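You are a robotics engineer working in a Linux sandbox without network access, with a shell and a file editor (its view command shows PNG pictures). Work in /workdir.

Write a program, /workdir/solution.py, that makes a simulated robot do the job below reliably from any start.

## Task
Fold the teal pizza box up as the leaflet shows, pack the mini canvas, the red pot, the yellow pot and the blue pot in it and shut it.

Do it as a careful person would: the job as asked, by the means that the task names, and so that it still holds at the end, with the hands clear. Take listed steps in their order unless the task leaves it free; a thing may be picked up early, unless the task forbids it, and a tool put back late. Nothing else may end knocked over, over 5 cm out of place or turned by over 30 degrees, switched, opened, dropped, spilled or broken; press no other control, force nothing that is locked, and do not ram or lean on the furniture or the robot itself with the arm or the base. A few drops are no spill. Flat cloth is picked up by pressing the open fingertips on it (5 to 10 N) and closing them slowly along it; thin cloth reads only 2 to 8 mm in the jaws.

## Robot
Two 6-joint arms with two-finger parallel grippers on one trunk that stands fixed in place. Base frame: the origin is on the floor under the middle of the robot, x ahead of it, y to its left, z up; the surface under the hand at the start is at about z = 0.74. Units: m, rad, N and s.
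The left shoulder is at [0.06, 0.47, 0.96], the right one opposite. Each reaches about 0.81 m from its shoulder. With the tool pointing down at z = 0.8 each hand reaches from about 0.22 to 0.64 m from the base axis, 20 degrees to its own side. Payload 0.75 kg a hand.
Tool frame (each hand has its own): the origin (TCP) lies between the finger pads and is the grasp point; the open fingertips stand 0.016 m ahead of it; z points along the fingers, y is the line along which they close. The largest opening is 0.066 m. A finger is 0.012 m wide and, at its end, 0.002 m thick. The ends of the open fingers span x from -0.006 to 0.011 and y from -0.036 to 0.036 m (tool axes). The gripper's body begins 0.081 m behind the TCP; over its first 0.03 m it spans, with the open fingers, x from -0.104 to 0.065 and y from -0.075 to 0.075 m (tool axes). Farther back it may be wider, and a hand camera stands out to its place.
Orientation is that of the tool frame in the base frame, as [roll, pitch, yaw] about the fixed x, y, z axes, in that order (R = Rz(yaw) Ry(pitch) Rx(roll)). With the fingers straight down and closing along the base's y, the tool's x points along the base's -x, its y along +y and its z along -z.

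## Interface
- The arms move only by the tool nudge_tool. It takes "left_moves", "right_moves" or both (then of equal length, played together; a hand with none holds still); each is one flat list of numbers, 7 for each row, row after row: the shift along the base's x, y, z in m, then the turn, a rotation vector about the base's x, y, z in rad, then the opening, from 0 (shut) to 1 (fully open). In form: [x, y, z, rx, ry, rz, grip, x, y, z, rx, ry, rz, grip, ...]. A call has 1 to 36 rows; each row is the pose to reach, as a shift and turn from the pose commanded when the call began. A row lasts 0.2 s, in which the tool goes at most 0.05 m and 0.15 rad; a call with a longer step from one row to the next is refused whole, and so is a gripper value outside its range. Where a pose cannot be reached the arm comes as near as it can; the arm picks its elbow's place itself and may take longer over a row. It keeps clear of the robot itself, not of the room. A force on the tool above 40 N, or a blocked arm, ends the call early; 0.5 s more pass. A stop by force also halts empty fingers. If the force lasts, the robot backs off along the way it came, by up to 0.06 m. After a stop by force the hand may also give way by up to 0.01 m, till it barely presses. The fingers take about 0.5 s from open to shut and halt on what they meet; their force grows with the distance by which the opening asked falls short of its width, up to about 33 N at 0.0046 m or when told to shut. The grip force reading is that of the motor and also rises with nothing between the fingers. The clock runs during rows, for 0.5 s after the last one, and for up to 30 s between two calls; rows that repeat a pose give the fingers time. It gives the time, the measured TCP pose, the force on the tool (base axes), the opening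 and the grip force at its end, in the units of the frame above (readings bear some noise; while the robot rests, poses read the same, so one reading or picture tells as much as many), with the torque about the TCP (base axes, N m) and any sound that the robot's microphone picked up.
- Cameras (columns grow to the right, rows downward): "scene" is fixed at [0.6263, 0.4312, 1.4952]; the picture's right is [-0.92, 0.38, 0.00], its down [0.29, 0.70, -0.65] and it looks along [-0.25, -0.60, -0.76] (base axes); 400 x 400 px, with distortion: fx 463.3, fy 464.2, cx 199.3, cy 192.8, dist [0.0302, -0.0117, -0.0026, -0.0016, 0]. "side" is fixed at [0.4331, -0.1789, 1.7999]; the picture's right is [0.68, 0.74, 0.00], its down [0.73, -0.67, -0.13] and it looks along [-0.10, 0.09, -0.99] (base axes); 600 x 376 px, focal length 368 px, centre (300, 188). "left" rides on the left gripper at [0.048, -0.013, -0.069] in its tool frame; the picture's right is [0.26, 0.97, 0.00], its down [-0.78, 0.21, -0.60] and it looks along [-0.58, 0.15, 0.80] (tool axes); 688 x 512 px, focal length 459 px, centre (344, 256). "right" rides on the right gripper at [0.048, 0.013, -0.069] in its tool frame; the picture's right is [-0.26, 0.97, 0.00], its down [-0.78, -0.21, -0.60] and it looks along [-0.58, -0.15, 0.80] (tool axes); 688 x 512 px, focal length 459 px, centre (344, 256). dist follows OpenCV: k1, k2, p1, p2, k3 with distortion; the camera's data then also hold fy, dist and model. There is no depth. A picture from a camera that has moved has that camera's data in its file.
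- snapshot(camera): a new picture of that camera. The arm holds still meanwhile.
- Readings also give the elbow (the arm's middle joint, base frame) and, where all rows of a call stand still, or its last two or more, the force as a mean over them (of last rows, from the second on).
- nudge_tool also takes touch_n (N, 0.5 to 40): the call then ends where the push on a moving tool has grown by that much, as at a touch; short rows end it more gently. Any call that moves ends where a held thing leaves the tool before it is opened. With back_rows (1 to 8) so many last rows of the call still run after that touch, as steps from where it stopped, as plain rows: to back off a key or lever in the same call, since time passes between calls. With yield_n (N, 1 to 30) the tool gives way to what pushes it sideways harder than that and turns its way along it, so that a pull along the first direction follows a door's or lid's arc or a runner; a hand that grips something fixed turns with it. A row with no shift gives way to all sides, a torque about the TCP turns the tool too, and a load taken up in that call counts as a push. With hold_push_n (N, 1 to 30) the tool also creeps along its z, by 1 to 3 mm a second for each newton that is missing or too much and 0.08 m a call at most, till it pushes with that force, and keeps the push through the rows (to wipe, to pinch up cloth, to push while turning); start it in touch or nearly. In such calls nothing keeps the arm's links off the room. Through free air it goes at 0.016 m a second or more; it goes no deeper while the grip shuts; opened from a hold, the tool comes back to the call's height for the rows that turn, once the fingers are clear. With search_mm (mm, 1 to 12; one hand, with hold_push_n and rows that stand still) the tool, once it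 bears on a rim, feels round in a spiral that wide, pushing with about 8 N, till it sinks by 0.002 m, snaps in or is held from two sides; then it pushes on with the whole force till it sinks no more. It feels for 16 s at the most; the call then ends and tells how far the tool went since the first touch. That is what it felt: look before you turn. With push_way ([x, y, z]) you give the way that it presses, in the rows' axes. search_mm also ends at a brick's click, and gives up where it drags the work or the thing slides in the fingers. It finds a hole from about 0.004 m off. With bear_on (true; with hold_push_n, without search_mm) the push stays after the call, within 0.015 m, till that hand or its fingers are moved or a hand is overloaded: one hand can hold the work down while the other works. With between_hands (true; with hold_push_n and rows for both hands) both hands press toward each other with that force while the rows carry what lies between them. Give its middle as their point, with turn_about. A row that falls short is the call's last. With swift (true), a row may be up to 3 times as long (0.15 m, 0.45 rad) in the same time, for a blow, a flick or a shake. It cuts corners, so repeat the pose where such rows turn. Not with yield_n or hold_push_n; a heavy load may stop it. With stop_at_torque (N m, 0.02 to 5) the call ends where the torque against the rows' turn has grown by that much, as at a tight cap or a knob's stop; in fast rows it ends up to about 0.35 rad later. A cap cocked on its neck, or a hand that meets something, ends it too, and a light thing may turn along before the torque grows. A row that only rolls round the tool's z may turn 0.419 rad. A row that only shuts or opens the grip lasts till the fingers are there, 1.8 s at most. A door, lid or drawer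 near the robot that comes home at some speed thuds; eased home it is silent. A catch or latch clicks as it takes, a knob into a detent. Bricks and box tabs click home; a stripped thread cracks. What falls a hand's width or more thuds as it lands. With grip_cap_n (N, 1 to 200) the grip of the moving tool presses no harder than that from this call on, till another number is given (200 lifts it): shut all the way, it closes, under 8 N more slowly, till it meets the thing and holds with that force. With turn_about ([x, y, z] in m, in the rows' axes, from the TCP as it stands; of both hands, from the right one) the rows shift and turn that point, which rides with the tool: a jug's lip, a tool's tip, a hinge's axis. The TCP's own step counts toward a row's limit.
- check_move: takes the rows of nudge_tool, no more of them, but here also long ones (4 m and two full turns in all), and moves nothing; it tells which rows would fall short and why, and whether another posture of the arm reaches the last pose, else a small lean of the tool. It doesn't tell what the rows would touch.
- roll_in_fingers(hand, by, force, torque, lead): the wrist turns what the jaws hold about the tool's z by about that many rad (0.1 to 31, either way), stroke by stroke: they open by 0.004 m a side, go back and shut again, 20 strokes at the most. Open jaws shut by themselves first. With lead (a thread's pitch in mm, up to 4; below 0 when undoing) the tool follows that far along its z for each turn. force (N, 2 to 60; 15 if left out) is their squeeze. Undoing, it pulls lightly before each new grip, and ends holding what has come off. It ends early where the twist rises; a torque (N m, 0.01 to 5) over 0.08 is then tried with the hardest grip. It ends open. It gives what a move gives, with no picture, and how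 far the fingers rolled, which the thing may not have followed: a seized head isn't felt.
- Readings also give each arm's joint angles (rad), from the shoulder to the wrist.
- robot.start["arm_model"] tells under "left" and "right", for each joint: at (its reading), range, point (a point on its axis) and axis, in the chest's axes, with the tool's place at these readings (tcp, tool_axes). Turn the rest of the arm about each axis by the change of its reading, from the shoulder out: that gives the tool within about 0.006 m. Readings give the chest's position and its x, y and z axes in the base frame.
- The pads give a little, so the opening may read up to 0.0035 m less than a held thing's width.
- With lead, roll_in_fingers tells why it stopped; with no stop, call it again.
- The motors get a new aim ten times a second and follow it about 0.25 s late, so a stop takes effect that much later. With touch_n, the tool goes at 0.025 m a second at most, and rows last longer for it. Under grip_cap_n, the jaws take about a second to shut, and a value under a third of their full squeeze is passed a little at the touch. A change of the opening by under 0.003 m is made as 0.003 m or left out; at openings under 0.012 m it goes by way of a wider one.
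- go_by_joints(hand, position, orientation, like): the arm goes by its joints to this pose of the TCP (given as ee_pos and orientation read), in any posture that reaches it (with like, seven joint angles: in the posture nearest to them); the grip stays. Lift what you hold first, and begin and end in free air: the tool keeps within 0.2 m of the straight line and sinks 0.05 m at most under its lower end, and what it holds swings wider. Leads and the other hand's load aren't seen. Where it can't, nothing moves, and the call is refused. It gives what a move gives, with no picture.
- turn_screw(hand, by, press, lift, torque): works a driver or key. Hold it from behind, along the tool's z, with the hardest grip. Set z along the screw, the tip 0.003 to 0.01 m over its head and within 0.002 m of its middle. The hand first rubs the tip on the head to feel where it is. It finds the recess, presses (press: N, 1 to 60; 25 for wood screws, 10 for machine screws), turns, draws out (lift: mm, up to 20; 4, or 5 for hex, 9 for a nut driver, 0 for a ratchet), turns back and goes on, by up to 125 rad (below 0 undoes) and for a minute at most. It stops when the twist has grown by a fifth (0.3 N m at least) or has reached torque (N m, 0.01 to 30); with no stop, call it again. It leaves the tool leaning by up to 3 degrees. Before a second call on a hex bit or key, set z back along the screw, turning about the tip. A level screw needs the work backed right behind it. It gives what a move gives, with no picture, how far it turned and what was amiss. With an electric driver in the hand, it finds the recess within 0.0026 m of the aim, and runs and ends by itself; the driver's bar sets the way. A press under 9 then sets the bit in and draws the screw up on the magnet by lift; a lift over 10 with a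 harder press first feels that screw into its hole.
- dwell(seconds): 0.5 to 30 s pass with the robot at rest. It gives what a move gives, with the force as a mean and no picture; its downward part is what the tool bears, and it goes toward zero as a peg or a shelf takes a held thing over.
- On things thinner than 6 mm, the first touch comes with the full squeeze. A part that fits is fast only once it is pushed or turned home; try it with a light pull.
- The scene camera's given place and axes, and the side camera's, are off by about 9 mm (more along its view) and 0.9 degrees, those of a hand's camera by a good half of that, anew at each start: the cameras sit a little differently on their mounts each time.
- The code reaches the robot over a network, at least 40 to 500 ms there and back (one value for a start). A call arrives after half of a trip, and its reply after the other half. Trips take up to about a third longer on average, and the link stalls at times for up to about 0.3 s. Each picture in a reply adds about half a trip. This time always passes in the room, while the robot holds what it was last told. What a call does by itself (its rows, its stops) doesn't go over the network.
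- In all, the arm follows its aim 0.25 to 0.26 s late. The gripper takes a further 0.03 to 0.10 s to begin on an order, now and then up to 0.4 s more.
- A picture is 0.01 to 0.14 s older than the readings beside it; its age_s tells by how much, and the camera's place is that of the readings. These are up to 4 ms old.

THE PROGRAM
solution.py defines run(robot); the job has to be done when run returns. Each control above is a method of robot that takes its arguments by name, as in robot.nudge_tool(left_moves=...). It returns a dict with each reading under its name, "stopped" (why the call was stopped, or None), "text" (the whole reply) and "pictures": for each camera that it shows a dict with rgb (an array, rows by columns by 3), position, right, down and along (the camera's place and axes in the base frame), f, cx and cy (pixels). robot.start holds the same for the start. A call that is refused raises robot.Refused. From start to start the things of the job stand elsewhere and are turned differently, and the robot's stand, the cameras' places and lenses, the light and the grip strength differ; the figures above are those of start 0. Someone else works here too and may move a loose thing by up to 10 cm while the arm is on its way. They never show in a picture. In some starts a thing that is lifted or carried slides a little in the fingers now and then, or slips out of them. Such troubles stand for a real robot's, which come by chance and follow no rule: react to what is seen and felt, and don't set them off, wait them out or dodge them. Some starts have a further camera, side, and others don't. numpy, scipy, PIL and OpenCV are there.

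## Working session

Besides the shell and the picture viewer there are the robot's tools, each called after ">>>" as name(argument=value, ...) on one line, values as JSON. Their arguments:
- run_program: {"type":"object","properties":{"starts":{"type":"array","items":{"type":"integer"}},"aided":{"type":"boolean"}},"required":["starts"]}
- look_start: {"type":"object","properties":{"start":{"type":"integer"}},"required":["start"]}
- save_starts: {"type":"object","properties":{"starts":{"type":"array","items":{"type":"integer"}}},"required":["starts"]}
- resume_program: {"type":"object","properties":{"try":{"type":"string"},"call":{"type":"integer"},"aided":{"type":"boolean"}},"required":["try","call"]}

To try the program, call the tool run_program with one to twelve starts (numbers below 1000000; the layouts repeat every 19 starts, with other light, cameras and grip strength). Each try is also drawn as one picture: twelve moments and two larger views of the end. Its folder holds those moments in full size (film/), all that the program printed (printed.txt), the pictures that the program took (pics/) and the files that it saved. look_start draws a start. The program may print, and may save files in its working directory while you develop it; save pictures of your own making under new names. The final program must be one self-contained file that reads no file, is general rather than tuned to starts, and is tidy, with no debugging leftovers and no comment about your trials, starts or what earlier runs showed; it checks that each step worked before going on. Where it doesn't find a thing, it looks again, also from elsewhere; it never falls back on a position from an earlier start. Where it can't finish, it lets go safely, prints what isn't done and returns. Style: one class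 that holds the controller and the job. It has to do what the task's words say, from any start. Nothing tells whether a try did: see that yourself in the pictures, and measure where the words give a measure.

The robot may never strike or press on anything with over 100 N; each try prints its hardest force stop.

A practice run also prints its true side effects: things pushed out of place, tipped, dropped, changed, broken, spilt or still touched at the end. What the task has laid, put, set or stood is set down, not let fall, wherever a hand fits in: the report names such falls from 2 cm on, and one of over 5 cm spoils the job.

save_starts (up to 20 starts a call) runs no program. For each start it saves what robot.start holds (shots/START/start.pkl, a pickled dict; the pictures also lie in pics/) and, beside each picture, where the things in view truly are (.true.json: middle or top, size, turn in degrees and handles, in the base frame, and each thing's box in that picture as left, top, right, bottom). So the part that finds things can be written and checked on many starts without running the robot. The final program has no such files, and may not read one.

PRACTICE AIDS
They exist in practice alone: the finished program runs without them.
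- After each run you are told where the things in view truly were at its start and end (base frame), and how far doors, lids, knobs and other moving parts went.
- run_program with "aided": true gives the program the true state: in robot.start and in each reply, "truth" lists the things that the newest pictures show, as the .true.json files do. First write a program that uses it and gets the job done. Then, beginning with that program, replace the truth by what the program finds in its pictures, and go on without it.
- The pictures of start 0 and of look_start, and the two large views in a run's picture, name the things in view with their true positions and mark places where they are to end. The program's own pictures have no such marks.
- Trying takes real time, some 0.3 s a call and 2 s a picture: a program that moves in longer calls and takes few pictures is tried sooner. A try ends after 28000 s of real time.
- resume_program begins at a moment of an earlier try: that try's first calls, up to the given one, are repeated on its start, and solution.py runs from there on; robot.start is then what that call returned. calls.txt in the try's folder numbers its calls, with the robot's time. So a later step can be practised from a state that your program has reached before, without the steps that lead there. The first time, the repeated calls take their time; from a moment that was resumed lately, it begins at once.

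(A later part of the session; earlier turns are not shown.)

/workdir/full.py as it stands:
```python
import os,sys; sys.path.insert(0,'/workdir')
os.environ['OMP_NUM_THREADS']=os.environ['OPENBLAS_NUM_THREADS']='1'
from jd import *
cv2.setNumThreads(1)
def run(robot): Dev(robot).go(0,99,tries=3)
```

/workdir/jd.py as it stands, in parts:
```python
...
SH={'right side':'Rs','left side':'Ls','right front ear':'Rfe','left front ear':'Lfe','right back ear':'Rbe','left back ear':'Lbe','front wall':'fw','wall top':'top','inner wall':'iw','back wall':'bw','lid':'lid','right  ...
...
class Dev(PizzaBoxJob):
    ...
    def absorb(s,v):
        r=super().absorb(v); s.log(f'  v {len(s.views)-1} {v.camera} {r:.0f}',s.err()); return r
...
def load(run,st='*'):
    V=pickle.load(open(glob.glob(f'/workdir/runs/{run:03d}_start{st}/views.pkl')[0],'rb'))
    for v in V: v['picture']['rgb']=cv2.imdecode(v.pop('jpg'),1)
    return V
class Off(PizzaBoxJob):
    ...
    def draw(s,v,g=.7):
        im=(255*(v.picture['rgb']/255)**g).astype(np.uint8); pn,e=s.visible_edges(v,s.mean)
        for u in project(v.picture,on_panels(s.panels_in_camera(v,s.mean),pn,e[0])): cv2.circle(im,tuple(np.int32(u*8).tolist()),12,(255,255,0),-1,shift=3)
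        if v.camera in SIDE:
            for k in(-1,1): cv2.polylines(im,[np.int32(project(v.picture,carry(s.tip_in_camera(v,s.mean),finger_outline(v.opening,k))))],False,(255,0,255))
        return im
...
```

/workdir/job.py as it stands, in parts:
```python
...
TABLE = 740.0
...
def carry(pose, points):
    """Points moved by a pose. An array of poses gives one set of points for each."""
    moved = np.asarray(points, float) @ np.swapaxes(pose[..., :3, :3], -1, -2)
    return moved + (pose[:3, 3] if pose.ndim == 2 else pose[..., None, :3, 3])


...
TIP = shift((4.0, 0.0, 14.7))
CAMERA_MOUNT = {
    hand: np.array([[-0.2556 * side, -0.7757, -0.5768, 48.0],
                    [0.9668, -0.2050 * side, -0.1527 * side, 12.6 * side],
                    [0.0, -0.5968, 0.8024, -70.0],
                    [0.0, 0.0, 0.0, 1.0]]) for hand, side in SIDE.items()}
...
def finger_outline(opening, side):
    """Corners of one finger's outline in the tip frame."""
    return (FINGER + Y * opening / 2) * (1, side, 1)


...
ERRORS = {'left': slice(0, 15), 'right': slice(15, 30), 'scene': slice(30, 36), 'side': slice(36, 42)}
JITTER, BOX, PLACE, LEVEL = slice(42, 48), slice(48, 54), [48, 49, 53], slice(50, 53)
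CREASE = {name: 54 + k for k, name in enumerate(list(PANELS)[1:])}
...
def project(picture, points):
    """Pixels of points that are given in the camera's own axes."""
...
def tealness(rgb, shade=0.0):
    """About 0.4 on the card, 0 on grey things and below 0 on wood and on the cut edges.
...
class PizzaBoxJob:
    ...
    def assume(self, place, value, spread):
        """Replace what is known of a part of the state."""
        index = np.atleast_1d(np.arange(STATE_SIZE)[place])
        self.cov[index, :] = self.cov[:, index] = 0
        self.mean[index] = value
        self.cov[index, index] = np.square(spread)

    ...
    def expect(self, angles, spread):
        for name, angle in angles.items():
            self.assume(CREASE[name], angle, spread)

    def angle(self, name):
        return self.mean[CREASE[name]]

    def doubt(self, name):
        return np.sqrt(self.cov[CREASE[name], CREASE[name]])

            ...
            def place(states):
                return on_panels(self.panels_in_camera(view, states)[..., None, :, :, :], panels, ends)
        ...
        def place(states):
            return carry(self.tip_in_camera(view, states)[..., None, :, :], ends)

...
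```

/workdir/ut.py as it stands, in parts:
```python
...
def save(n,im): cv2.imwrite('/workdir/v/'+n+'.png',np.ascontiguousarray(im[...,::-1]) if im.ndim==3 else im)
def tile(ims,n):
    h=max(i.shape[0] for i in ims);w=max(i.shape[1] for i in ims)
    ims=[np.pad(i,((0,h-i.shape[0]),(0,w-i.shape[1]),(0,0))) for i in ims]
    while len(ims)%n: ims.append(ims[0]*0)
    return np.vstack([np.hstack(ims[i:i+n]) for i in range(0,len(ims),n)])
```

View /workdir/v/a.png

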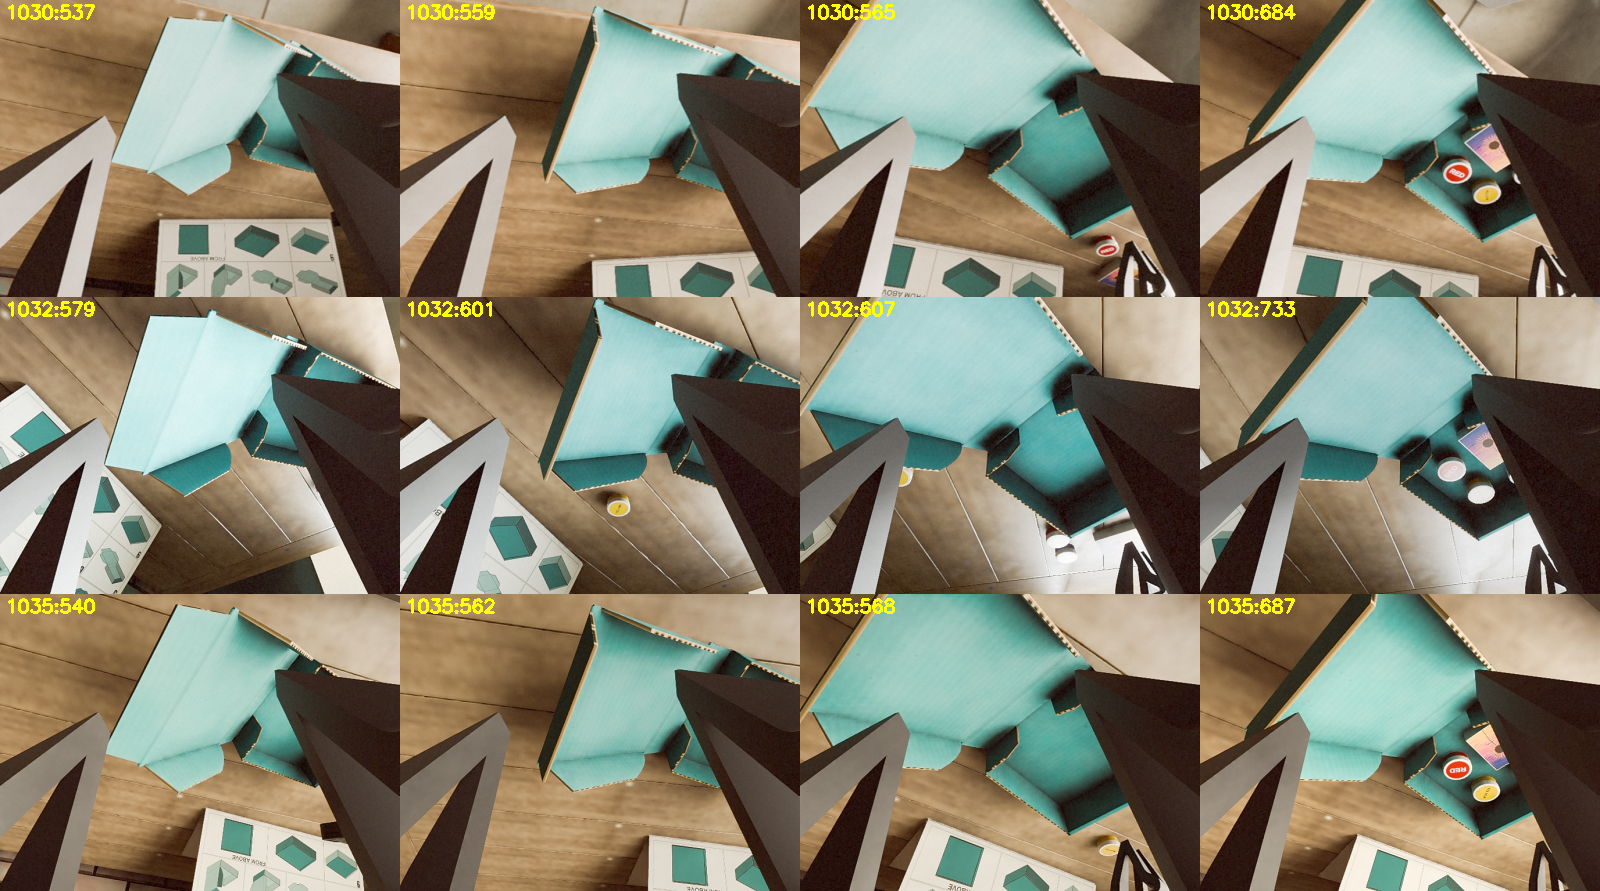

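```bash
cd /workdir && cat src/c_see.py
```

```text
    # --------------------------------------------------------------------------- the filter

    def assume(self, place, value, spread):
        """Replace what is known of a part of the state."""
        index = np.atleast_1d(np.arange(STATE_SIZE)[place])
        self.cov[index, :] = self.cov[:, index] = 0
        self.mean[index] = value
        self.cov[index, index] = np.square(spread)

    def disturb(self, distance, turn):
        """Allow for the box having slid on the table."""
        self.cov[PLACE, PLACE] += np.square([distance, distance, turn])

    def slacken(self, names, spread):
        """Allow for these creases having given a little."""
        for name in names:
            self.cov[CREASE[name], CREASE[name]] += spread ** 2

    def expect(self, angles, spread):
        for name, angle in angles.items():
            self.assume(CREASE[name], angle, spread)

    def angle(self, name):
        return self.mean[CREASE[name]]

    def doubt(self, name):
        return np.sqrt(self.cov[CREASE[name], CREASE[name]])

    def view(self, camera, reply=None):
        """A picture, with its teal parts and the parts that the hand's own fingers leave free."""
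        picture = (reply or self.call('snapshot', camera=camera))['pictures'][camera]
        view = SimpleNamespace(camera=camera, picture=picture, teal=tealness(picture['rgb']),
                               card=tealness(picture['rgb'], 4))
        if camera in SIDE:
            view.joints, view.opening = self.joints(camera), self.width(camera)
        self.mask_robot(view)
        return view

    def mask_robot(self, view):
        """Mark the pixels that the robot's beam and the camera's own hand leave free."""
        view.free = np.zeros(view.teal.shape, np.float32)
        view.free[2:-2, 2:-2] = 1
        for face in BEAM:
            cv2.fillPoly(view.free, [np.int32(np.clip(self.pixels(view, face), -9000, 9000))], 0)
        if view.camera in SIDE:
            errors = np.sqrt(np.diag(self.cov)[ERRORS[view.camera]][9:12])
            for side in (-1, 1):
                outline = finger_outline(view.opening, side)
                outline[[0, 4]] += (outline[[0, 4]] - outline[[1, 3]]) * 0.4
                pixels = np.int32(project(view.picture, carry(self.tip_in_camera(view, self.mean), outline)))
                cv2.fillConvexPoly(view.free, cv2.convexHull(pixels), 0)
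                cv2.polylines(view.free, [pixels], False, 0, int(14 + 12 * errors.min()))

    def tip_in_camera(self, view, states):
        mount = CAMERA_MOUNT[view.camera] @ rigid(states[..., ERRORS[view.camera]][..., 9:])
        return np.linalg.inv(mount) @ TIP

    def camera_pose(self, view, states):
        errors = states[..., ERRORS[view.camera]]
        if view.camera in SIDE:
            return (self.tcp(view.camera, view.joints, states) @ rigid(states[..., JITTER])
                    @ CAMERA_MOUNT[view.camera] @ rigid(errors[..., 9:]))
        picture, given = view.picture, np.eye(4)
        given[:3] = np.c_[picture['right'], picture['down'], picture['along'], picture['position'] * 1000]
        return given @ rigid(errors)

    def pixels(self, view, points):
        """Where points of the room show in a picture."""
        return project(view.picture, carry(np.linalg.inv(self.camera_pose(view, self.mean)), points))

    def panels_in_camera(self, view, states):
        return np.linalg.inv(self.camera_pose(view, states))[..., None, :, :] @ panel_poses(states)

    def evidence(self, view):
        """For each pixel, how much it speaks for card (1) or against it (-1)."""
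        dark = view.picture['rgb'].max(-1) < 60
        against = np.where(view.teal < -0.06, 1.0, np.where(dark, 0.1, 0.4))
        return np.float32(np.where(view.teal > 0.1, 1.0, -against) * view.free)

    def silhouettes(self, view, states, shrink):
        """The box as the picture would show it in each of these states, drawn small."""
        poses = self.panels_in_camera(view, states)
        rings = [np.int32(np.clip(project(view.picture, carry(poses[:, k], ring)), -4000, 4000) * 16 / shrink - 6)
                 for k, ring in enumerate(RINGS)]
        for outlines in zip(*rings):
            drawing = np.zeros(np.array(view.teal.shape) // shrink, np.uint8)
            for outline in outlines:
                cv2.fillPoly(drawing, [outline], 1, shift=4)
            yield drawing

    def visible_edges(self, view, state):
        """Pairs of points along the edges where card should show against something else."""
        poses = self.panels_in_camera(view, state)
        eye = np.linalg.inv(poses)[EDGES.panel, :3, 3]
        points = EDGES.points + np.sign(eye[:, 2:]) * HALF_CARD * Z
        sight = (eye - points) / length(eye - points)[:, None]
        probe = np.maximum(length(eye - points) * 2.5 / view.picture['f'], 1)[:, None] * EDGES.normals
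        inside, outside = (first_face(poses, np.zeros(3), on_panels(poses, EDGES.panel, points + probe * k))
                           for k in (-1, 1))
        cut_shows = EDGES.cut & ((sight * EDGES.normals).sum(1) * 2 * HALF_CARD > length(probe))
        seen = on_panels(poses, EDGES.panel, points)
        keep = ((abs(inside - 1) < 0.01) & (abs(sight[:, 2]) > 0.25) & (seen[:, 2] > 40)
                & (np.isinf(outside) | cut_shows & (outside > 1.02))
                & (sample(view.free, project(view.picture, seen)) > 0.99))
        along = np.cross(Z, EDGES.normals) * np.sign(eye[:, 2:])
        return EDGES.panel[keep], np.stack([points, points + along])[:, keep]

    def edge_offsets(self, view, pixels, normals, radius, card):
        """How far along each normal the nearest strong end of the teal lies, and how strong it is."""
        offsets = np.arange(-np.ceil(radius.max()) - 3, np.ceil(radius.max()) + 4)
        line = pixels[:, None] + normals[:, None] * offsets[:, None]
        teal = sample(view.card, line)
        inner, outer = teal[:, :-4], teal[:, 4:]
        strength = np.clip((inner - outer) / 0.3, 0, None) * (inner > 0.08) * (outer < 0.08)
        if card:
            free = sample(view.free, line)
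            strength *= free[:, :-4] * free[:, 4:] * np.clip(0.3 - outer / 0.06, 0.3, 1)
        drop = np.maximum(teal[:, 1:-3] - teal[:, 3:-1], 0)
        offsets = offsets[2:-2]
        score = np.minimum(strength, 1) * drop * np.exp(-np.square(offsets / radius[:, None]))
        best = np.clip((score * (abs(offsets) <= radius[:, None])).argmax(1), 1, len(offsets) - 2)
        rows, near = np.arange(len(pixels))[:, None], best[:, None] + (-1, 0, 1)
        weights = np.square(drop[rows, near]) + 1e-9
        found = (offsets[near] * weights).sum(1) / weights.sum(1)
        return found, np.minimum(strength[rows[:, 0], best], 1) * (abs(found) <= radius)

    def root(self):
        """Matrix that turns independent unit errors into errors of the state."""
        values, vectors = np.linalg.eigh(self.cov)
        return (vectors * np.sqrt(np.abs(values)))[:, values > 1e-10]

    def fit_edges(self, view, edges_of, root, guess, card=True):
        """Fit edges of the model to a picture. Gives the state, its covariance and the match."""
        radius = None
        for _ in range(9):
            state = self.mean + root @ guess
            place, noise = edges_of(state)
            if len(noise) < 12:
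                return None
            ends = project(view.picture, place(state))
            normals = (ends[1] - ends[0])[:, ::-1] * (-1, 1)
            normals /= length(normals)[:, None] + 1e-9
            moved = project(view.picture, place(state + 0.01 * root.T))[:, 0]
            slopes = ((moved - ends[0]) * normals).sum(-1).T / 0.01
            radius = (min(2.5 * np.percentile(length(slopes), 90), 20 if card else 70)
                      if radius is None else radius * 0.7)
            reach = np.clip(3 * length(slopes), 4, max(radius, 4))
            found, strength = self.edge_offsets(view, ends[0], normals, reach, card)
            target = found + slopes @ guess
            for scale in (1, 0.5, 0.3):
                miss = target - slopes @ guess
                weights = strength / (1 + np.square(miss / (reach * scale))) ** 2 / np.square(noise)
                information = np.eye(len(guess)) + slopes.T @ (slopes * weights[:, None])
                guess = np.linalg.solve(information, slopes.T @ (weights * target))
        matched = (strength > 0.15) & (abs(target - slopes @ guess) < 2.5)
        return SimpleNamespace(mean=self.mean + root @ guess, cov=root @ np.linalg.solve(information, root.T),
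                               matched=matched.sum(), share=matched.mean(), surprise=length(guess))

    def fit_outline(self, view, root):
        """Search the likely states for one whose silhouette covers the teal of the picture."""
        def dots(states):
            seen = on_panels(self.panels_in_camera(view, states), DOTS.panel, DOTS.points)
            return project(view.picture, seen)

        pixels = dots(self.mean)
        shown = sample(view.free, pixels) > 0
        slopes = (dots(self.mean + 0.01 * root.T) - pixels)[:, shown].reshape(root.shape[1], -1) / 0.01
        ways, sizes, _ = np.linalg.svd(slopes / np.sqrt(shown.sum() + 1), full_matrices=False)
        ways = ways[:, sizes > 1.5]
        if not ways.size:
            return np.zeros(root.shape[1])
        shrink = 4 if view.camera in SIDE else 2
        evidence = cv2.resize(self.evidence(view), np.flip(view.teal.shape) // shrink, interpolation=cv2.INTER_AREA)
        random = np.random.default_rng(0)
        centre, spread = np.zeros(ways.shape[1]), np.eye(ways.shape[1]) * 1.5
        for _ in range(9):
            trials = np.vstack([centre, random.multivariate_normal(centre, spread, 160)])
            drawings = self.silhouettes(view, self.mean + trials @ (root @ ways).T, shrink)
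            scores = np.array([np.vdot(evidence, drawing) for drawing in drawings]) - 6 * length(trials) ** 2
            best = trials[np.argsort(-scores)[:20]]
            spread = 0.15 * spread + 0.85 * (best - centre).T @ (best - centre) / len(best)
            centre = best.mean(0)
        return ways @ centre

    def absorb(self, view):
        """Update the state from the box's edges in a picture. Gives how well they fitted."""
        def edges_of(state):
            panels, ends = self.visible_edges(view, state)

            def place(states):
                return on_panels(self.panels_in_camera(view, states)[..., None, :, :, :], panels, ends)
            return place, np.hypot(1.5 * view.picture['f'] / length(place(state)[0]), 1.5)

        self.assume(JITTER, 0, [0.7] * 3 + [0.2] * 3)
        root = self.root()
        fits = [self.fit_edges(view, edges_of, root, guess)
                for guess in (np.zeros(root.shape[1]), self.fit_outline(view, root))]
        fit = max(filter(None, fits), key=lambda fit: fit.matched - fit.surprise ** 2 / 2, default=None)
        fitted = fit is not None and fit.matched >= 20 and fit.share > 0.5
        if fitted:
            self.mean, self.cov = fit.mean, fit.cov
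        self.assume(JITTER, 0, 0)
        return fit.matched * fit.share if fitted else 0

    def absorb_fingers(self, view):
        """Learn how the camera sits from the open fingers, once card has shown all round them."""
        arm = self.arms[view.camera]
        if arm.sighted or view.opening < OPEN - 1:
            return
        arm.backdrop = np.maximum(arm.backdrop, view.teal)
        ends = []
        for side in (-1, 1):
            corners = finger_outline(view.opening, side)
            for start, end, reach in ((1, 0, 0.5), (2, 3, 1), (3, 4, 0.5)):
                way = corners[end] - corners[start]
                points = corners[start] + np.linspace(0.1, 0.9, 10)[:, None] * way * reach
                ends.append([points, points + way / length(way) * side * (start - end)])
        ends = np.concatenate(ends, 1)

        def place(states):
            return carry(self.tip_in_camera(view, states)[..., None, :, :], ends)

        root = self.root()
        fit = self.fit_edges(SimpleNamespace(picture=view.picture, card=arm.backdrop),
                             lambda state: (place, np.full(ends.shape[1], 3.0)), root,
                             np.zeros(root.shape[1]), card=False)
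        if fit.share > 0.8:
            self.mean, self.cov, arm.sighted = fit.mean, fit.cov, True
            self.mask_robot(view)

    def search_box(self, views, centre, spans):
        """The likeliest places and turns of the box, folded as it is believed to be."""
        state = self.mean.copy()
        state[BOX] = 0
        dots = on_panels(panel_poses(state), DOTS.panel, DOTS.points)[::2]
        maps = [cv2.GaussianBlur(self.evidence(view), (0, 0), 3) for view in views]

        def ranked(middle, reach, steps):
            axes = (mid + np.arange(-span, span + 1, step) for mid, span, step in zip(middle, reach, steps))
            grid = np.stack(np.meshgrid(*axes), -1).reshape(-1, 3)
            scores = []
            for part in np.array_split(grid, len(grid) // 500 + 1):
                points = carry(laid(part), dots)
                scores += list(sum(sample(evidence, self.pixels(view, points)).mean(1)
                                   for view, evidence in zip(views, maps)))
            return grid[np.argsort(scores)[::-1]]

        places, rest = [], ranked(centre, spans, (20, 20, 8))
        while len(rest) and len(places) < 4:
            places.append(ranked(rest[0], (20, 20, 8), (5, 5, 2))[0])
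            rest = rest[abs(wrap(rest[:, 2] - rest[0, 2])) > 28]
        return places

    def suppose_box(self, place):
        self.assume(BOX, (place[0], place[1], TABLE, 0, 0, place[2]), (25, 25, 0.3, 0.05, 0.05, 6))

    def choose(self, guesses, views, least):
        """Adopt the guess that fits the pictures best, if those of the hands fit so well at least."""
        before, outcomes = (self.mean, self.cov), []
        for guess in guesses:
            self.mean, self.cov = before[0].copy(), before[1].copy()
            guess()
            fits = [self.absorb(view) * (view.camera in SIDE) for view in views]
            outcomes.append((sum(fits), self.mean, self.cov))
        fit, *after = max(outcomes, key=lambda outcome: outcome[0])
        self.mean, self.cov = after if fit > least else before
        return fit > least

    def choose_place(self, places, views):
        return self.choose([partial(self.suppose_box, place) for place in places], views, 40 * len(views))

    def spot(self, view, name, near=None):
        """How well a thing shows in a picture (from 1 up it does), and the pose of its top."""
        thing = THINGS[name]
        low, size = ((190, -280), (540, 780)) if near is None else (near[:2] - 130, (260, 260))
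        x, y = np.mgrid[:size[0], :size[1]] + np.reshape(low, (2, 1, 1))
        points = np.stack([x, y, np.full(x.shape, TABLE + thing.height)], -1)
        pixels = self.pixels(view, points)
        top = sample(np.float32(view.picture['rgb']), pixels)
        sharp = length(points - self.camera_pose(view, self.mean)[:3, 3]) < 1.2 * view.picture['f']
        usable = cv2.distanceTransform(np.uint8(sample(view.free, pixels) * sharp > 0.9), cv2.DIST_L2, 3) > 18
        score, cell, turn = spot_pot(top, usable, thing.colour) if thing.colour else spot_canvas(top, usable)
        return score, shift(points[tuple(cell)]) @ spin(Z, turn)
```

```bash
cd /workdir && cat > wf.py <<'E'
from jd import *
import json
np.set_printoptions(precision=1,suppress=True,linewidth=200)
def fit(run,st,n,place,ang):
    f=glob.glob(f'runs/{run:03d}_start{st}/pics/{n}_*.png')[0]; hand='right' if 'right' in f else 'left'
    p={k:np.array(v) for k,v in json.load(open(f[:-3]+'json')).items()}; p['rgb']=cv2.imread(f)[...,::-1].copy()
    s=Off(); s.assume(BOX,(place[0],place[1],TABLE,0,0,place[2]),(1,1,.3,.05,.05,.5))
    s.assume(ERRORS['scene'],0,[14,14,14,2.5,2.5,2.5])
    s.expect({k:89.5 for k in CREASE},.5); s.expect(ang,5); s.expect({'right wing':84,'left wing':84},6)
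    v=SimpleNamespace(camera='scene',picture=p,teal=tealness(p['rgb']),card=tealness(p['rgb'],4))
    v.free=np.zeros(v.teal.shape,np.float32); v.free[2:-2,2:-2]=1
    for side in(-1,1):
        o=finger_outline(66,side); o[[0,4]]+=(o[[0,4]]-o[[1,3]])*.4
        px=np.int32(project(p,carry(np.linalg.inv(CAMERA_MOUNT[hand])@TIP,o))); cv2.fillConvexPoly(v.free,cv2.convexHull(px),0); cv2.polylines(v.free,[px],False,0,50)
    c0=s.cov.copy()
    for _ in range(2): s.cov=c0.copy(); r=s.absorb(v)
    print(st,n,round(r),' '.join(f'{SH[k]}={s.angle(k):.1f}±{s.doubt(k):.1f}' for k in('back wall','lid','right wing','left wing','flap')))
    return s.draw(v)
if __name__=='__main__':
    I=[]
    for st,ns in((1030,(559,684,728)),(1032,(601,733,764)),(1035,(562,687)),(1024,(533,688))):
        for k,n in enumerate(ns): I.append(fit(93,st,n,(390,-10,165) if k<2 else (410,20,165),{'back wall':38,'lid':-1,'flap':69} if k<2 else {'back wall':50,'lid':15,'flap':75}))
    ut.save('a',ut.tile([cv2.resize(i,None,fx=.7,fy=.7,interpolation=cv2.INTER_AREA) for i in I[:9]],3))
E
python wf.py
```

```text
1030 559 100 bw=38.4±1.4 lid=-3.5±2.2 Rw=84.0±6.0 Lw=90.5±2.3 flap=69.0±5.0
1030 684 143 bw=37.3±1.6 lid=-2.7±2.7 Rw=84.0±6.0 Lw=90.6±3.0 flap=69.0±5.0
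1030 728 183 bw=46.7±1.2 lid=16.3±1.6 Rw=78.3±1.5 Lw=91.6±2.8 flap=71.4±2.4
1032 601 140 bw=36.8±1.4 lid=-1.4±1.9 Rw=84.0±6.0 Lw=87.5±2.2 flap=70.2±1.7
1032 733 147 bw=35.9±1.5 lid=-1.0±2.4 Rw=84.0±6.0 Lw=87.3±3.1 flap=69.0±5.0
1032 764 0 bw=50.0±5.0 lid=15.0±5.0 Rw=84.0±6.0 Lw=84.0±6.0 flap=75.0±5.0
1035 562 108 bw=31.4±1.7 lid=7.8±2.1 Rw=84.0±6.0 Lw=78.7±2.5 flap=67.6±5.0
1035 687 99 bw=31.8±1.4 lid=9.8±2.0 Rw=84.0±6.0 Lw=86.4±3.4 flap=69.2±5.0
1024 533 159 bw=38.0±1.3 lid=1.2±1.6 Rw=84.0±6.0 Lw=92.2±2.1 flap=68.2±1.0
1024 688 184 bw=37.9±1.2 lid=1.0±1.6 Rw=84.0±6.0 Lw=91.9±2.7 flap=69.3±1.5
```

View /workdir/v/a.png

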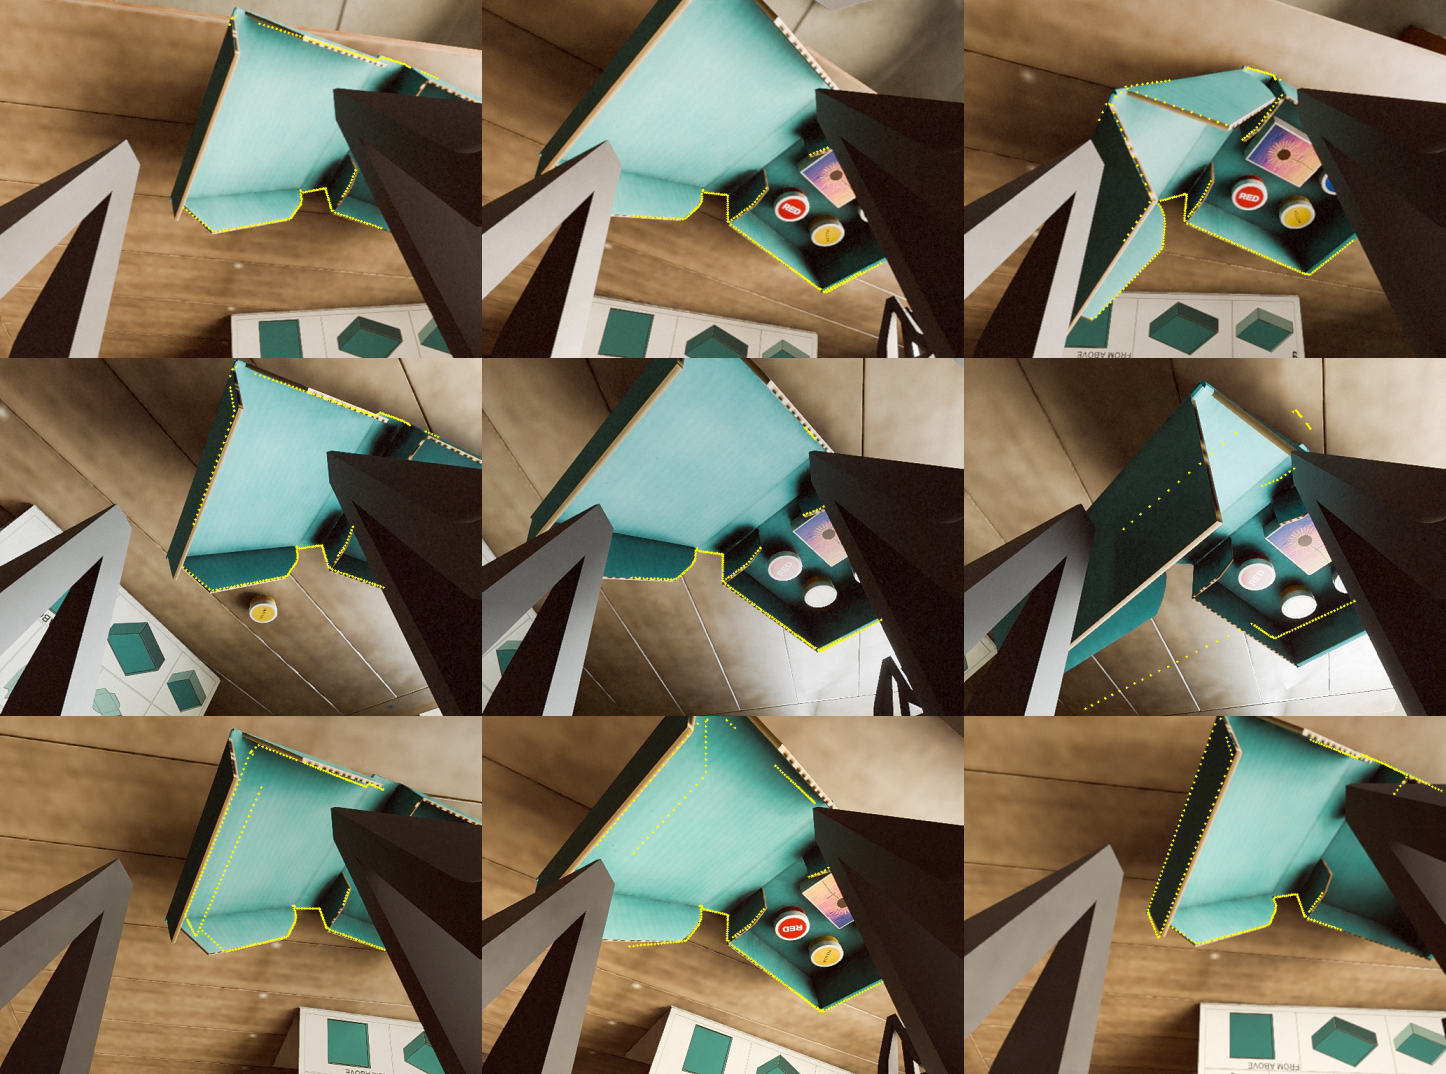

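```bash
cd /workdir && cp job.py v/job_093.py && rm -rf v/src_093 && cp -r src v/src_093 && cp full.py solution.py
```

```text
(no output)
```

>>> run_program(starts=[1030,1032], aided=true)

```text
start 1030: the program ran to its end; ended at 1228 s after 649 calls; force stops 0; side effects: none; picture: runs/094_start1030/film.png
truly, at the start (base frame, m): teal pizza box middle [0.495, -0.113, 0.741], turned 179.0 degrees; mini canvas middle [0.603, 0.3, 0.749], turned -88.0 degrees; teal pizza box inside top [0.495, -0.115, 0.743], turned 179.0 degrees; red pot middle [0.546, 0.208, 0.75], turned 152.0 degrees; yellow pot middle [0.446, 0.249, 0.75], turned 116.0 degrees; blue pot middle [0.395, 0.387, 0.75], turned 5.0 degrees; teal pizza box right side middle [0.383, -0.111, 0.741], turned to 0.0 degrees (shut 90.0, open 0.0); teal pizza box right front ear middle [0.386, 0.006, 0.741], turned to -0.0 degrees (shut 90.0, open 0.0); teal pizza box right back ear middle [0.381, -0.228, 0.741], turned to 0.0 degrees (shut 90.0, open 0.0); teal pizza box front wall middle [0.498, 0.004, 0.741], turned to -0.0 degrees (shut 90.0, open 0.0); teal pizza box back wall middle [0.493, -0.231, 0.741], turned to -0.0 degrees (shut 90.0, open 0.0); teal pizza box wall top middle [0.498, 0.033, 0.741], turned to -0.0 degrees (shut 90.0, open 0.0); teal pizza box inner wall middle [0.499, 0.061, 0.741], turned to 0.0 degrees (shut 90.0, open 0.0); teal pizza box right lid wing middle [0.389, -0.344, 0.741], turned to 0.0 degrees (shut 90.0, open 0.0); teal pizza box left side middle [0.608, -0.116, 0.741], turned to 0.0 degrees (shut 90.0, open 0.0); teal pizza box left front ear middle [0.61, 0.002, 0.741], turned to -0.0 degrees (shut 90.0, open 0.0)
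truly, at the end (base frame, m): teal pizza box middle [0.391, -0.005, 0.741], turned 166.0 degrees; mini canvas middle [0.359, -0.027, 0.752], turned 165.0 degrees; teal pizza box inside top [0.391, -0.006, 0.743], turned 166.0 degrees; red pot middle [0.419, -0.046, 0.753], turned 91.0 degrees; yellow pot middle [0.432, 0.024, 0.753], turned 42.0 degrees; blue pot middle [0.368, 0.044, 0.753], turned -86.0 degrees; teal pizza box right front ear middle [0.358, 0.095, 0.767], turned to 89.6 degrees (shut 90.0, open 0.0); teal pizza box back wall middle [0.369, -0.094, 0.767], turned to 88.2 degrees (shut 90.0, open 0.0); teal pizza box wall top middle [0.413, 0.081, 0.793], turned to 86.1 degrees (shut 90.0, open 0.0); teal pizza box right back ear middle [0.313, -0.076, 0.767], turned to 89.5 degrees (shut 90.0, open 0.0); teal pizza box left back ear middle [0.426, -0.105, 0.767], turned to 89.5 degrees (shut 90.0, open 0.0); teal pizza box front wall middle [0.414, 0.084, 0.767], turned to 89.5 degrees (shut 90.0, open 0.0); teal pizza box inner wall middle [0.412, 0.078, 0.768], turned to 93.1 degrees (shut 90.0, open 0.0); teal pizza box lid flap middle [0.411, 0.073, 0.765], turned to 85.9 degrees (shut 90.0, open 0.0); teal pizza box lid middle [0.39, -0.011, 0.789], turned to 94.0 degrees (shut 90.0, open 0.0); teal pizza box right side middle [0.307, 0.017, 0.767], turned to 89.7 degrees (shut 90.0, open 0.0)
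truly, parts that move: teal pizza box right side turns from 90 (shut) to 0 (open) degrees: 0 at the start, 0 to 153.2 on the way, 89.7 at the end; teal pizza box right front ear turns from 90 (shut) to 0 (open) degrees: -0 at the start, -46.7 to 149.3 on the way, 89.6 at the end; teal pizza box right back ear turns from 90 (shut) to 0 (open) degrees: 0 at the start, -47.1 to 150.1 on the way, 89.5 at the end; teal pizza box front wall turns from 90 (shut) to 0 (open) degrees: -0 at the start, -0.1 to 90.6 on the way, 89.5 at the end; teal pizza box back wall turns from 90 (shut) to 0 (open) degrees: -0 at the start, -0.7 to 90.5 on the way, 88.2 at the end; teal pizza box wall top turns from 90 (shut) to 0 (open) degrees: -0 at the start, -0.5 to 98.3 on the way, 86.1 at the end; teal pizza box inner wall turns from 90 (shut) to 0 (open) degrees: 0 at the start, 0 to 110.3 on the way, 93.1 at the end; teal pizza box right lid wing turns from 90 (shut) to 0 (open) degrees: 0 at the start, 0 to 145.5 on the way, 88 at the end
[] | 391,-5,166 Rs=90 Rfe=90 Rbe=90 Lbe=90 fw=90 top=86 iw=93 bw=88 lid=94 flap=86

start 1032: the program ran to its end; ended at 1245 s after 684 calls; force stops 0; side effects: none; picture: runs/094_start1032/film.png
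truly, at the start (base frame, m): teal pizza box middle [0.353, -0.101, 0.741], turned 156.0 degrees; mini canvas middle [0.607, 0.053, 0.749], turned -36.0 degrees; teal pizza box inside top [0.352, -0.102, 0.743], turned 156.0 degrees; red pot middle [0.4, 0.166, 0.75], turned -153.0 degrees; yellow pot middle [0.57, -0.175, 0.75], turned 171.0 degrees; blue pot middle [0.603, 0.168, 0.75], turned -156.0 degrees; teal pizza box inner wall middle [0.425, 0.059, 0.741], turned to 0.0 degrees (shut 90.0, open 0.0); teal pizza box right front ear middle [0.299, 0.053, 0.741], turned to -0.0 degrees (shut 90.0, open 0.0); teal pizza box wall top middle [0.413, 0.033, 0.741], turned to -0.0 degrees (shut 90.0, open 0.0); teal pizza box front wall middle [0.401, 0.006, 0.741], turned to -0.0 degrees (shut 90.0, open 0.0); teal pizza box back wall middle [0.304, -0.208, 0.741], turned to -0.0 degrees (shut 90.0, open 0.0); teal pizza box right back ear middle [0.203, -0.161, 0.741], turned to 0.0 degrees (shut 90.0, open 0.0); teal pizza box right side middle [0.25, -0.054, 0.741], turned to 0.0 degrees (shut 90.0, open 0.0); teal pizza box left back ear middle [0.407, -0.253, 0.741], turned to 0.0 degrees (shut 90.0, open 0.0); teal pizza box left side middle [0.455, -0.147, 0.741], turned to 0.0 degrees (shut 90.0, open 0.0); teal pizza box lid middle [0.258, -0.31, 0.741], turned to 0.0 degrees (shut 90.0, open 0.0)
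truly, at the end (base frame, m): teal pizza box middle [0.392, -0.008, 0.741], turned 167.0 degrees; mini canvas middle [0.357, -0.033, 0.752], turned 166.0 degrees; teal pizza box inside top [0.392, -0.009, 0.743], turned 167.0 degrees; red pot middle [0.421, -0.048, 0.753], turned 175.0 degrees; yellow pot middle [0.436, 0.02, 0.753], turned -114.0 degrees; blue pot middle [0.369, 0.044, 0.753], turned 129.0 degrees; teal pizza box back wall middle [0.371, -0.098, 0.767], turned to 88.2 degrees (shut 90.0, open 0.0); teal pizza box right front ear middle [0.357, 0.092, 0.767], turned to 89.6 degrees (shut 90.0, open 0.0); teal pizza box right back ear middle [0.315, -0.08, 0.767], turned to 89.5 degrees (shut 90.0, open 0.0); teal pizza box wall top middle [0.413, 0.078, 0.793], turned to 87.4 degrees (shut 90.0, open 0.0); teal pizza box left back ear middle [0.428, -0.107, 0.767], turned to 89.5 degrees (shut 90.0, open 0.0); teal pizza box front wall middle [0.414, 0.082, 0.767], turned to 89.4 degrees (shut 90.0, open 0.0); teal pizza box inner wall middle [0.412, 0.075, 0.768], turned to 91.8 degrees (shut 90.0, open 0.0); teal pizza box lid flap middle [0.411, 0.07, 0.765], turned to 85.9 degrees (shut 90.0, open 0.0); teal pizza box lid middle [0.391, -0.014, 0.789], turned to 94.0 degrees (shut 90.0, open 0.0); teal pizza box right side middle [0.308, 0.013, 0.767], turned to 89.6 degrees (shut 90.0, open 0.0)
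truly, parts that move: teal pizza box inner wall turns from 90 (shut) to 0 (open) degrees: 0 at the start, 0 to 109.2 on the way, 91.8 at the end; teal pizza box right front ear turns from 90 (shut) to 0 (open) degrees: -0 at the start, -15.1 to 149.8 on the way, 89.6 at the end; teal pizza box wall top turns from 90 (shut) to 0 (open) degrees: -0 at the start, -0.4 to 97.3 on the way, 87.4 at the end; teal pizza box front wall turns from 90 (shut) to 0 (open) degrees: -0 at the start, -0.1 to 90.8 on the way, 89.4 at the end; teal pizza box back wall turns from 90 (shut) to 0 (open) degrees: -0 at the start, -1.2 to 90.5 on the way, 88.2 at the end; teal pizza box right back ear turns from 90 (shut) to 0 (open) degrees: 0 at the start, -15.5 to 150.3 on the way, 89.5 at the end; teal pizza box right side turns from 90 (shut) to 0 (open) degrees: 0 at the start, 0 to 143.4 on the way, 89.6 at the end; teal pizza box left back ear turns from 90 (shut) to 0 (open) degrees: 0 at the start, -25 to 146.2 on the way, 89.5 at the end
[] | 392,-8,167 Rs=90 Rfe=90 Rbe=90 Lbe=90 fw=89 top=87 iw=92 bw=88 lid=94 flap=86
```

```bash
cd /workdir && cp job.py solution.py; for s in 1030 1032; do grep -E "STEP (9|10|11|15|16) |SETBACK" runs/094_start$s/log.txt | cut -c1-220; done
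```

```text
446 STEP 9 raising the lid t=861 wall=1544 cpu=29 | 384,-10,164 Rs=90 Ls=90 Rfe=90 Lfe=90 Rbe=89 Lbe=88 fw=90 top=82 iw=99 e(-6,-4,-0.1,t0) top+8 iw-9
476 STEP 10 folding the wings t=932 wall=1712 cpu=31 | 385,-7,166 t16 Rs=90 Ls=90 Rfe=90 Lfe=90 Rbe=89 Lbe=88 fw=90 top=82 iw=99 flap=-21 e(-4,1,-0.9,t0) top+8 iw-8 flap-10
498 STEP 11 folding the flap t=975 wall=1812 cpu=33 | 391,-8,166 Rs=90 Ls=90 Rfe=90 Lfe=90 Rbe=89 Lbe=88 fw=90 top=82 iw=99 flap=68 e(-3,-3,0.0,t0) top+7 iw-8 flap+4
598 STEP 15 packing the blue pot t=1127 wall=2047 cpu=39 | 411,26,166 Rs=90 Rfe=90 Lfe=90 Rbe=89 fw=90 top=81 iw=98 Rw=86 flap=68 e(-2,-4,-0.5,t-0) top+8 iw-7 flap+4
647 STEP 16 shutting the box t=1220 wall=2210 cpu=45 | 391,-5,166 Rs=90 Rfe=90 Lfe=90 fw=90 top=86 iw=93 lid=94 Rw=88 Lw=88 flap=86 e(-2,-3,-0.5,t-0) 
472 STEP 9 raising the lid t=872 wall=1565 cpu=32 | 384,-12,165 Rs=89 Ls=89 Rfe=90 Lfe=90 Rbe=89 Lbe=86 fw=90 top=89 iw=92 e(-6,-5,-0.8,t-0) 
502 STEP 10 folding the wings t=943 wall=1730 cpu=34 | 386,-6,166 t10 Rs=89 Ls=89 Rfe=90 Lfe=90 Rbe=89 Lbe=86 fw=90 top=89 iw=92 flap=-19 e(-1,-3,-1.2,t-0) 
524 STEP 11 folding the flap t=983 wall=1826 cpu=35 | 392,-10,166 Rs=89 Ls=89 Rfe=90 Lfe=90 Rbe=89 Lbe=86 fw=90 top=89 iw=92 flap=70 e(-4,-4,-0.4,t-0) 
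632 STEP 15 packing the blue pot t=1149 wall=2071 cpu=41 | 410,26,166 Rs=89 Rfe=90 Lfe=90 Rbe=89 fw=89 top=88 iw=91 lid=5 Rw=86 flap=70 e(-1,-4,-1.0,t0) 
682 STEP 16 shutting the box t=1237 wall=2225 cpu=47 | 392,-8,167 Rs=90 Rfe=90 Lfe=90 fw=89 top=87 iw=92 lid=94 Rw=88 Lw=88 flap=86 e(-3,-4,-0.8,t-0) 
```

```bash
cd /workdir && for f in runs/0{76,86,87,89,91,94}_*/log.txt; do python - $f <<'E'
import sys,re
L=open(sys.argv[1]).read().split('\n'); out=[]
for i,l in enumerate(L):
    if 'pause:swing' in l:
        m=re.search(r'(Rw|Lw)=(1[0-9][0-9]|[5-7][0-9])',l)
        if m:
            k=m.group(1); seq=[]
            for x in L[i-1:i+4]:
                a=re.search(k+r'=(-?\d+)',x); o=re.findall(r'r\[[^\]]*\] e\[[^\]]*\] o([\d.]+)',x); seq.append((a.group(1) if a else '?')+(f'({o[0]})' if o and float(o[0])<5 else ''))
            out.append(k+':'+','.join(seq))
print(sys.argv[1][5:-8],*out)
E
done
```

```text
076_start114
076_start115
076_start116
076_start118
076_start119
076_start120
076_start121
076_start126
076_start127
086_start142 Rw:146(1.9),147,92(1.9),87,87 Lw:145(2.2),146,92(1.9),86,86
086_start143 Rw:145(2.2),145,91(2.0),86,86 Lw:146(2.0),147,95(2.0),87,87
086_start144 Rw:147(2.2),147,93(1.9),87,87 Lw:147(2.2),147,93(1.9),87,87
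086_start148 Rw:146(2.1),147,92(1.8),87,87 Lw:146(2.1),147,95(1.8),87,87
086_start149
086_start150 Rw:146(2.0),147,93(1.8),87,87 Lw:148(2.0),148,93(1.8),88,88
086_start151 Rw:145(2.5),146,93(1.9),86,86 Lw:146(2.2),147,92(1.9),87,87
086_start152 Rw:146(2.2),146,93(2.0),86,86 Lw:147(2.2),147,93(2.0),87,87
086_start155 Rw:146(2.0),147,93(1.7),87,87 Lw:147(2.0),147,93(1.7),87,87
086_start156 Rw:146(1.8),147,92(1.8),87,87 Lw:146(2.1),147,93(1.8),87,87
086_start164 Rw:145(1.9),146,92(1.9),86,86 Lw:147(1.9),147,92(1.9),87,87
086_start166 Rw:147(1.9),147,92(1.9),87,87 Lw:147(1.9),147,93(1.9),87,87
087_start150 Rw:145(2.0),145,92(1.8),86,86 Lw:147(2.0),147,93(1.8),87,87
087_start167 Rw:146(2.3),146,92(1.9),86,86 Lw:147(2.3),148,94(1.9),88,88
087_start168 Rw:146(2.4),146,93(2.0),86,86 Lw:146(2.4),147,93(2.0),87,87
087_start169 Rw:144(2.2),145,92(1.9),86,86 Lw:147(1.9),147,93(1.9),87,87
087_start170 Rw:147(1.9),148,93(1.9),88,88 Lw:147(1.9),147,92(1.9),87,87
087_start171 Rw:145(2.2),146,91(1.9),86,86 Lw:145(2.2),146,91(1.9),86,86
087_start172
087_start173 Rw:146(2.3),146,93(1.9),87,87 Lw:147(1.9),148,93(1.9),87,87
087_start174 Rw:145(2.2),145,91(1.8),86,86 Lw:145(2.2),145,93(1.8),86,86
087_start175 Rw:145(2.5),145,92(2.0),86,86 Lw:143(2.5),144,91(2.0),85,85
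087_start176 Rw:146(2.0),147,93(2.0),87,87 Lw:147(2.0),147,92(2.0),87,87
087_start177 Rw:143(2.2),144,91(1.9),85,85 Lw:146(1.9),147,92(1.9),87,87
089_start1000 Rw:146(2.1),147,92(1.8),87,87 Lw:148(2.1),148,95(1.8),88,88
089_start178 Rw:146(2.4),146,93(1.9),87,87 Lw:145(2.2),146,91(1.9),86,86 Rw:147(2.2),148,94(1.9),88,88
089_start179 Rw:143(2.2),144,90(1.8),85,85 Lw:145(2.0),145,90(1.8),86,86
089_start180 Rw:146(2.2),147,92(1.8),87,87 Lw:145(2.2),146,92(1.8),86,86
089_start181 Rw:146(2.3),146,92(1.9),87,87 Lw:146(2.3),146,91(1.9),86,86
089_start182 Rw:146(1.9),147,93(1.9),87,87 Lw:146(2.3),147,95(1.9),87,87
089_start183 Rw:147(2.2),147,93(1.9),87,87 Lw:148(2.2),148,94(1.9),88,88
089_start184 Rw:146(2.0),147,93(1.8),87,87 Lw:147(2.0),148,93(1.8),87,87
089_start185 Rw:147(2.0),147,93(1.7),87,87 Lw:146(2.0),147,92(1.7),87,87
089_start186 Rw:147(1.9),147,93(1.8),87,87 Lw:147(1.9),148,93(1.8),87,87
089_start187 Rw:147(2.0),148,94(1.8),88,88 Lw:148(2.0),148,93(1.8),88,88
089_start188 Rw:145(2.4),146,93(2.0),86,86 Lw:147(2.0),147,93(2.0),87,87
091_start1020 Rw:146(2.4),147,93(2.1),87,87 Lw:146(2.4),147,93(2.1),87,87
094_start1030 Rw:145(2.2),146,92(2.0),86,86 Lw:144(2.8),145,92(2.0),86,86
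094_start1032 Rw:145(2.1),145,92(1.8),86,86 Lw:147(1.9),147,94(1.8),87,87
```

```bash
cd /workdir && for s in 1030 1032; do ls runs/094_start$s/pics/*.png | xargs -n1 basename | sed 's/.png//; s/_right/R/; s/_left/L/; s/_scene/S/' | tail -n +50 | tr '\n' ' '; echo; done; ls -ld --time-style=+%H:%M runs/0{67,77,78,79,80,81,82,83,84,85,92}* | awk '{print $6,$7}' | tr '\n' ';'
```

```text
465R 468L 479S 482R 495S 498R 502S 505R 526S 529R 533S 536R 548S 551R 557R 560L 565L 568L 570L 581L 585L 588L 591L 593L 604L 607L 610L 613L 615L 628L 631L 634L 637L 639L 650L 653L 658R 661L 672R 675L 699R 704L 
395R 400L 446R 451L 483R 488L 491R 494L 504S 507R 520S 523R 527S 530R 551S 554R 558S 561R 573S 576R 582R 585L 590L 593L 595L 605L 608L 612L 615L 617L 629L 632L 635L 640R 642R 656L 661R 666L 669L 671L 683L 687L 692R 695L 706R 709L 733R 738L 
19:54 runs/067_start93;21:40 runs/077_start114;21:43 runs/078_start114;21:47 runs/079_start114;22:36 runs/080_start133;22:46 runs/080_start134;22:49 runs/080_start135;22:37 runs/080_start136;22:39 runs/080_start137;22:44 runs/080_start138;22:50 runs/080_start139;22:50 runs/080_start140;22:46 runs/080_start141;22:38 runs/080_start145;22:49 runs/080_start146;22:15 runs/080_start147;23:11 runs/081_start133;23:41 runs/082_start138;23:44 runs/083_start133;23:47 runs/084_start138;23:51 runs/085_start133;06:05 runs/092_start182;
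```

```bash
cd /workdir && cat > tl3.py <<'E'
import sys,glob,cv2,numpy as np,os
cols=int(sys.argv[1]); x0,y0,x1,y1=map(int,sys.argv[2].split(',')); I=[]
for a in sys.argv[3:]:
    r,d,n=a.split(':'); f=glob.glob(f'runs/0{r}_start{d}/pics/{n}_*.png')[-1]
    im=cv2.imread(f)[y0:y1,x0:x1]; im=(255*(im/255)**.7).astype(np.uint8); w=1600//cols; im=cv2.resize(im,(w,w*im.shape[0]//im.shape[1]),interpolation=cv2.INTER_CUBIC); cv2.putText(im,a,(5,18),0,.6,(0,255,255),2); I.append(im)
while len(I)%cols: I.append(I[0]*0)
cv2.imwrite('v/a.png',np.vstack([np.hstack(I[i:i+cols]) for i in range(0,len(I),cols)]))
E
python tl3.py 4 290,0,600,200 93:1030:537 93:1030:559 93:1030:565 93:1030:684 94:1030:529 94:1030:551 94:1030:557 94:1030:672  93:1032:579 93:1032:601 93:1032:607 93:1032:733 94:1032:554 94:1032:576 94:1032:582 94:1032:706
```

```text
(no output)
```

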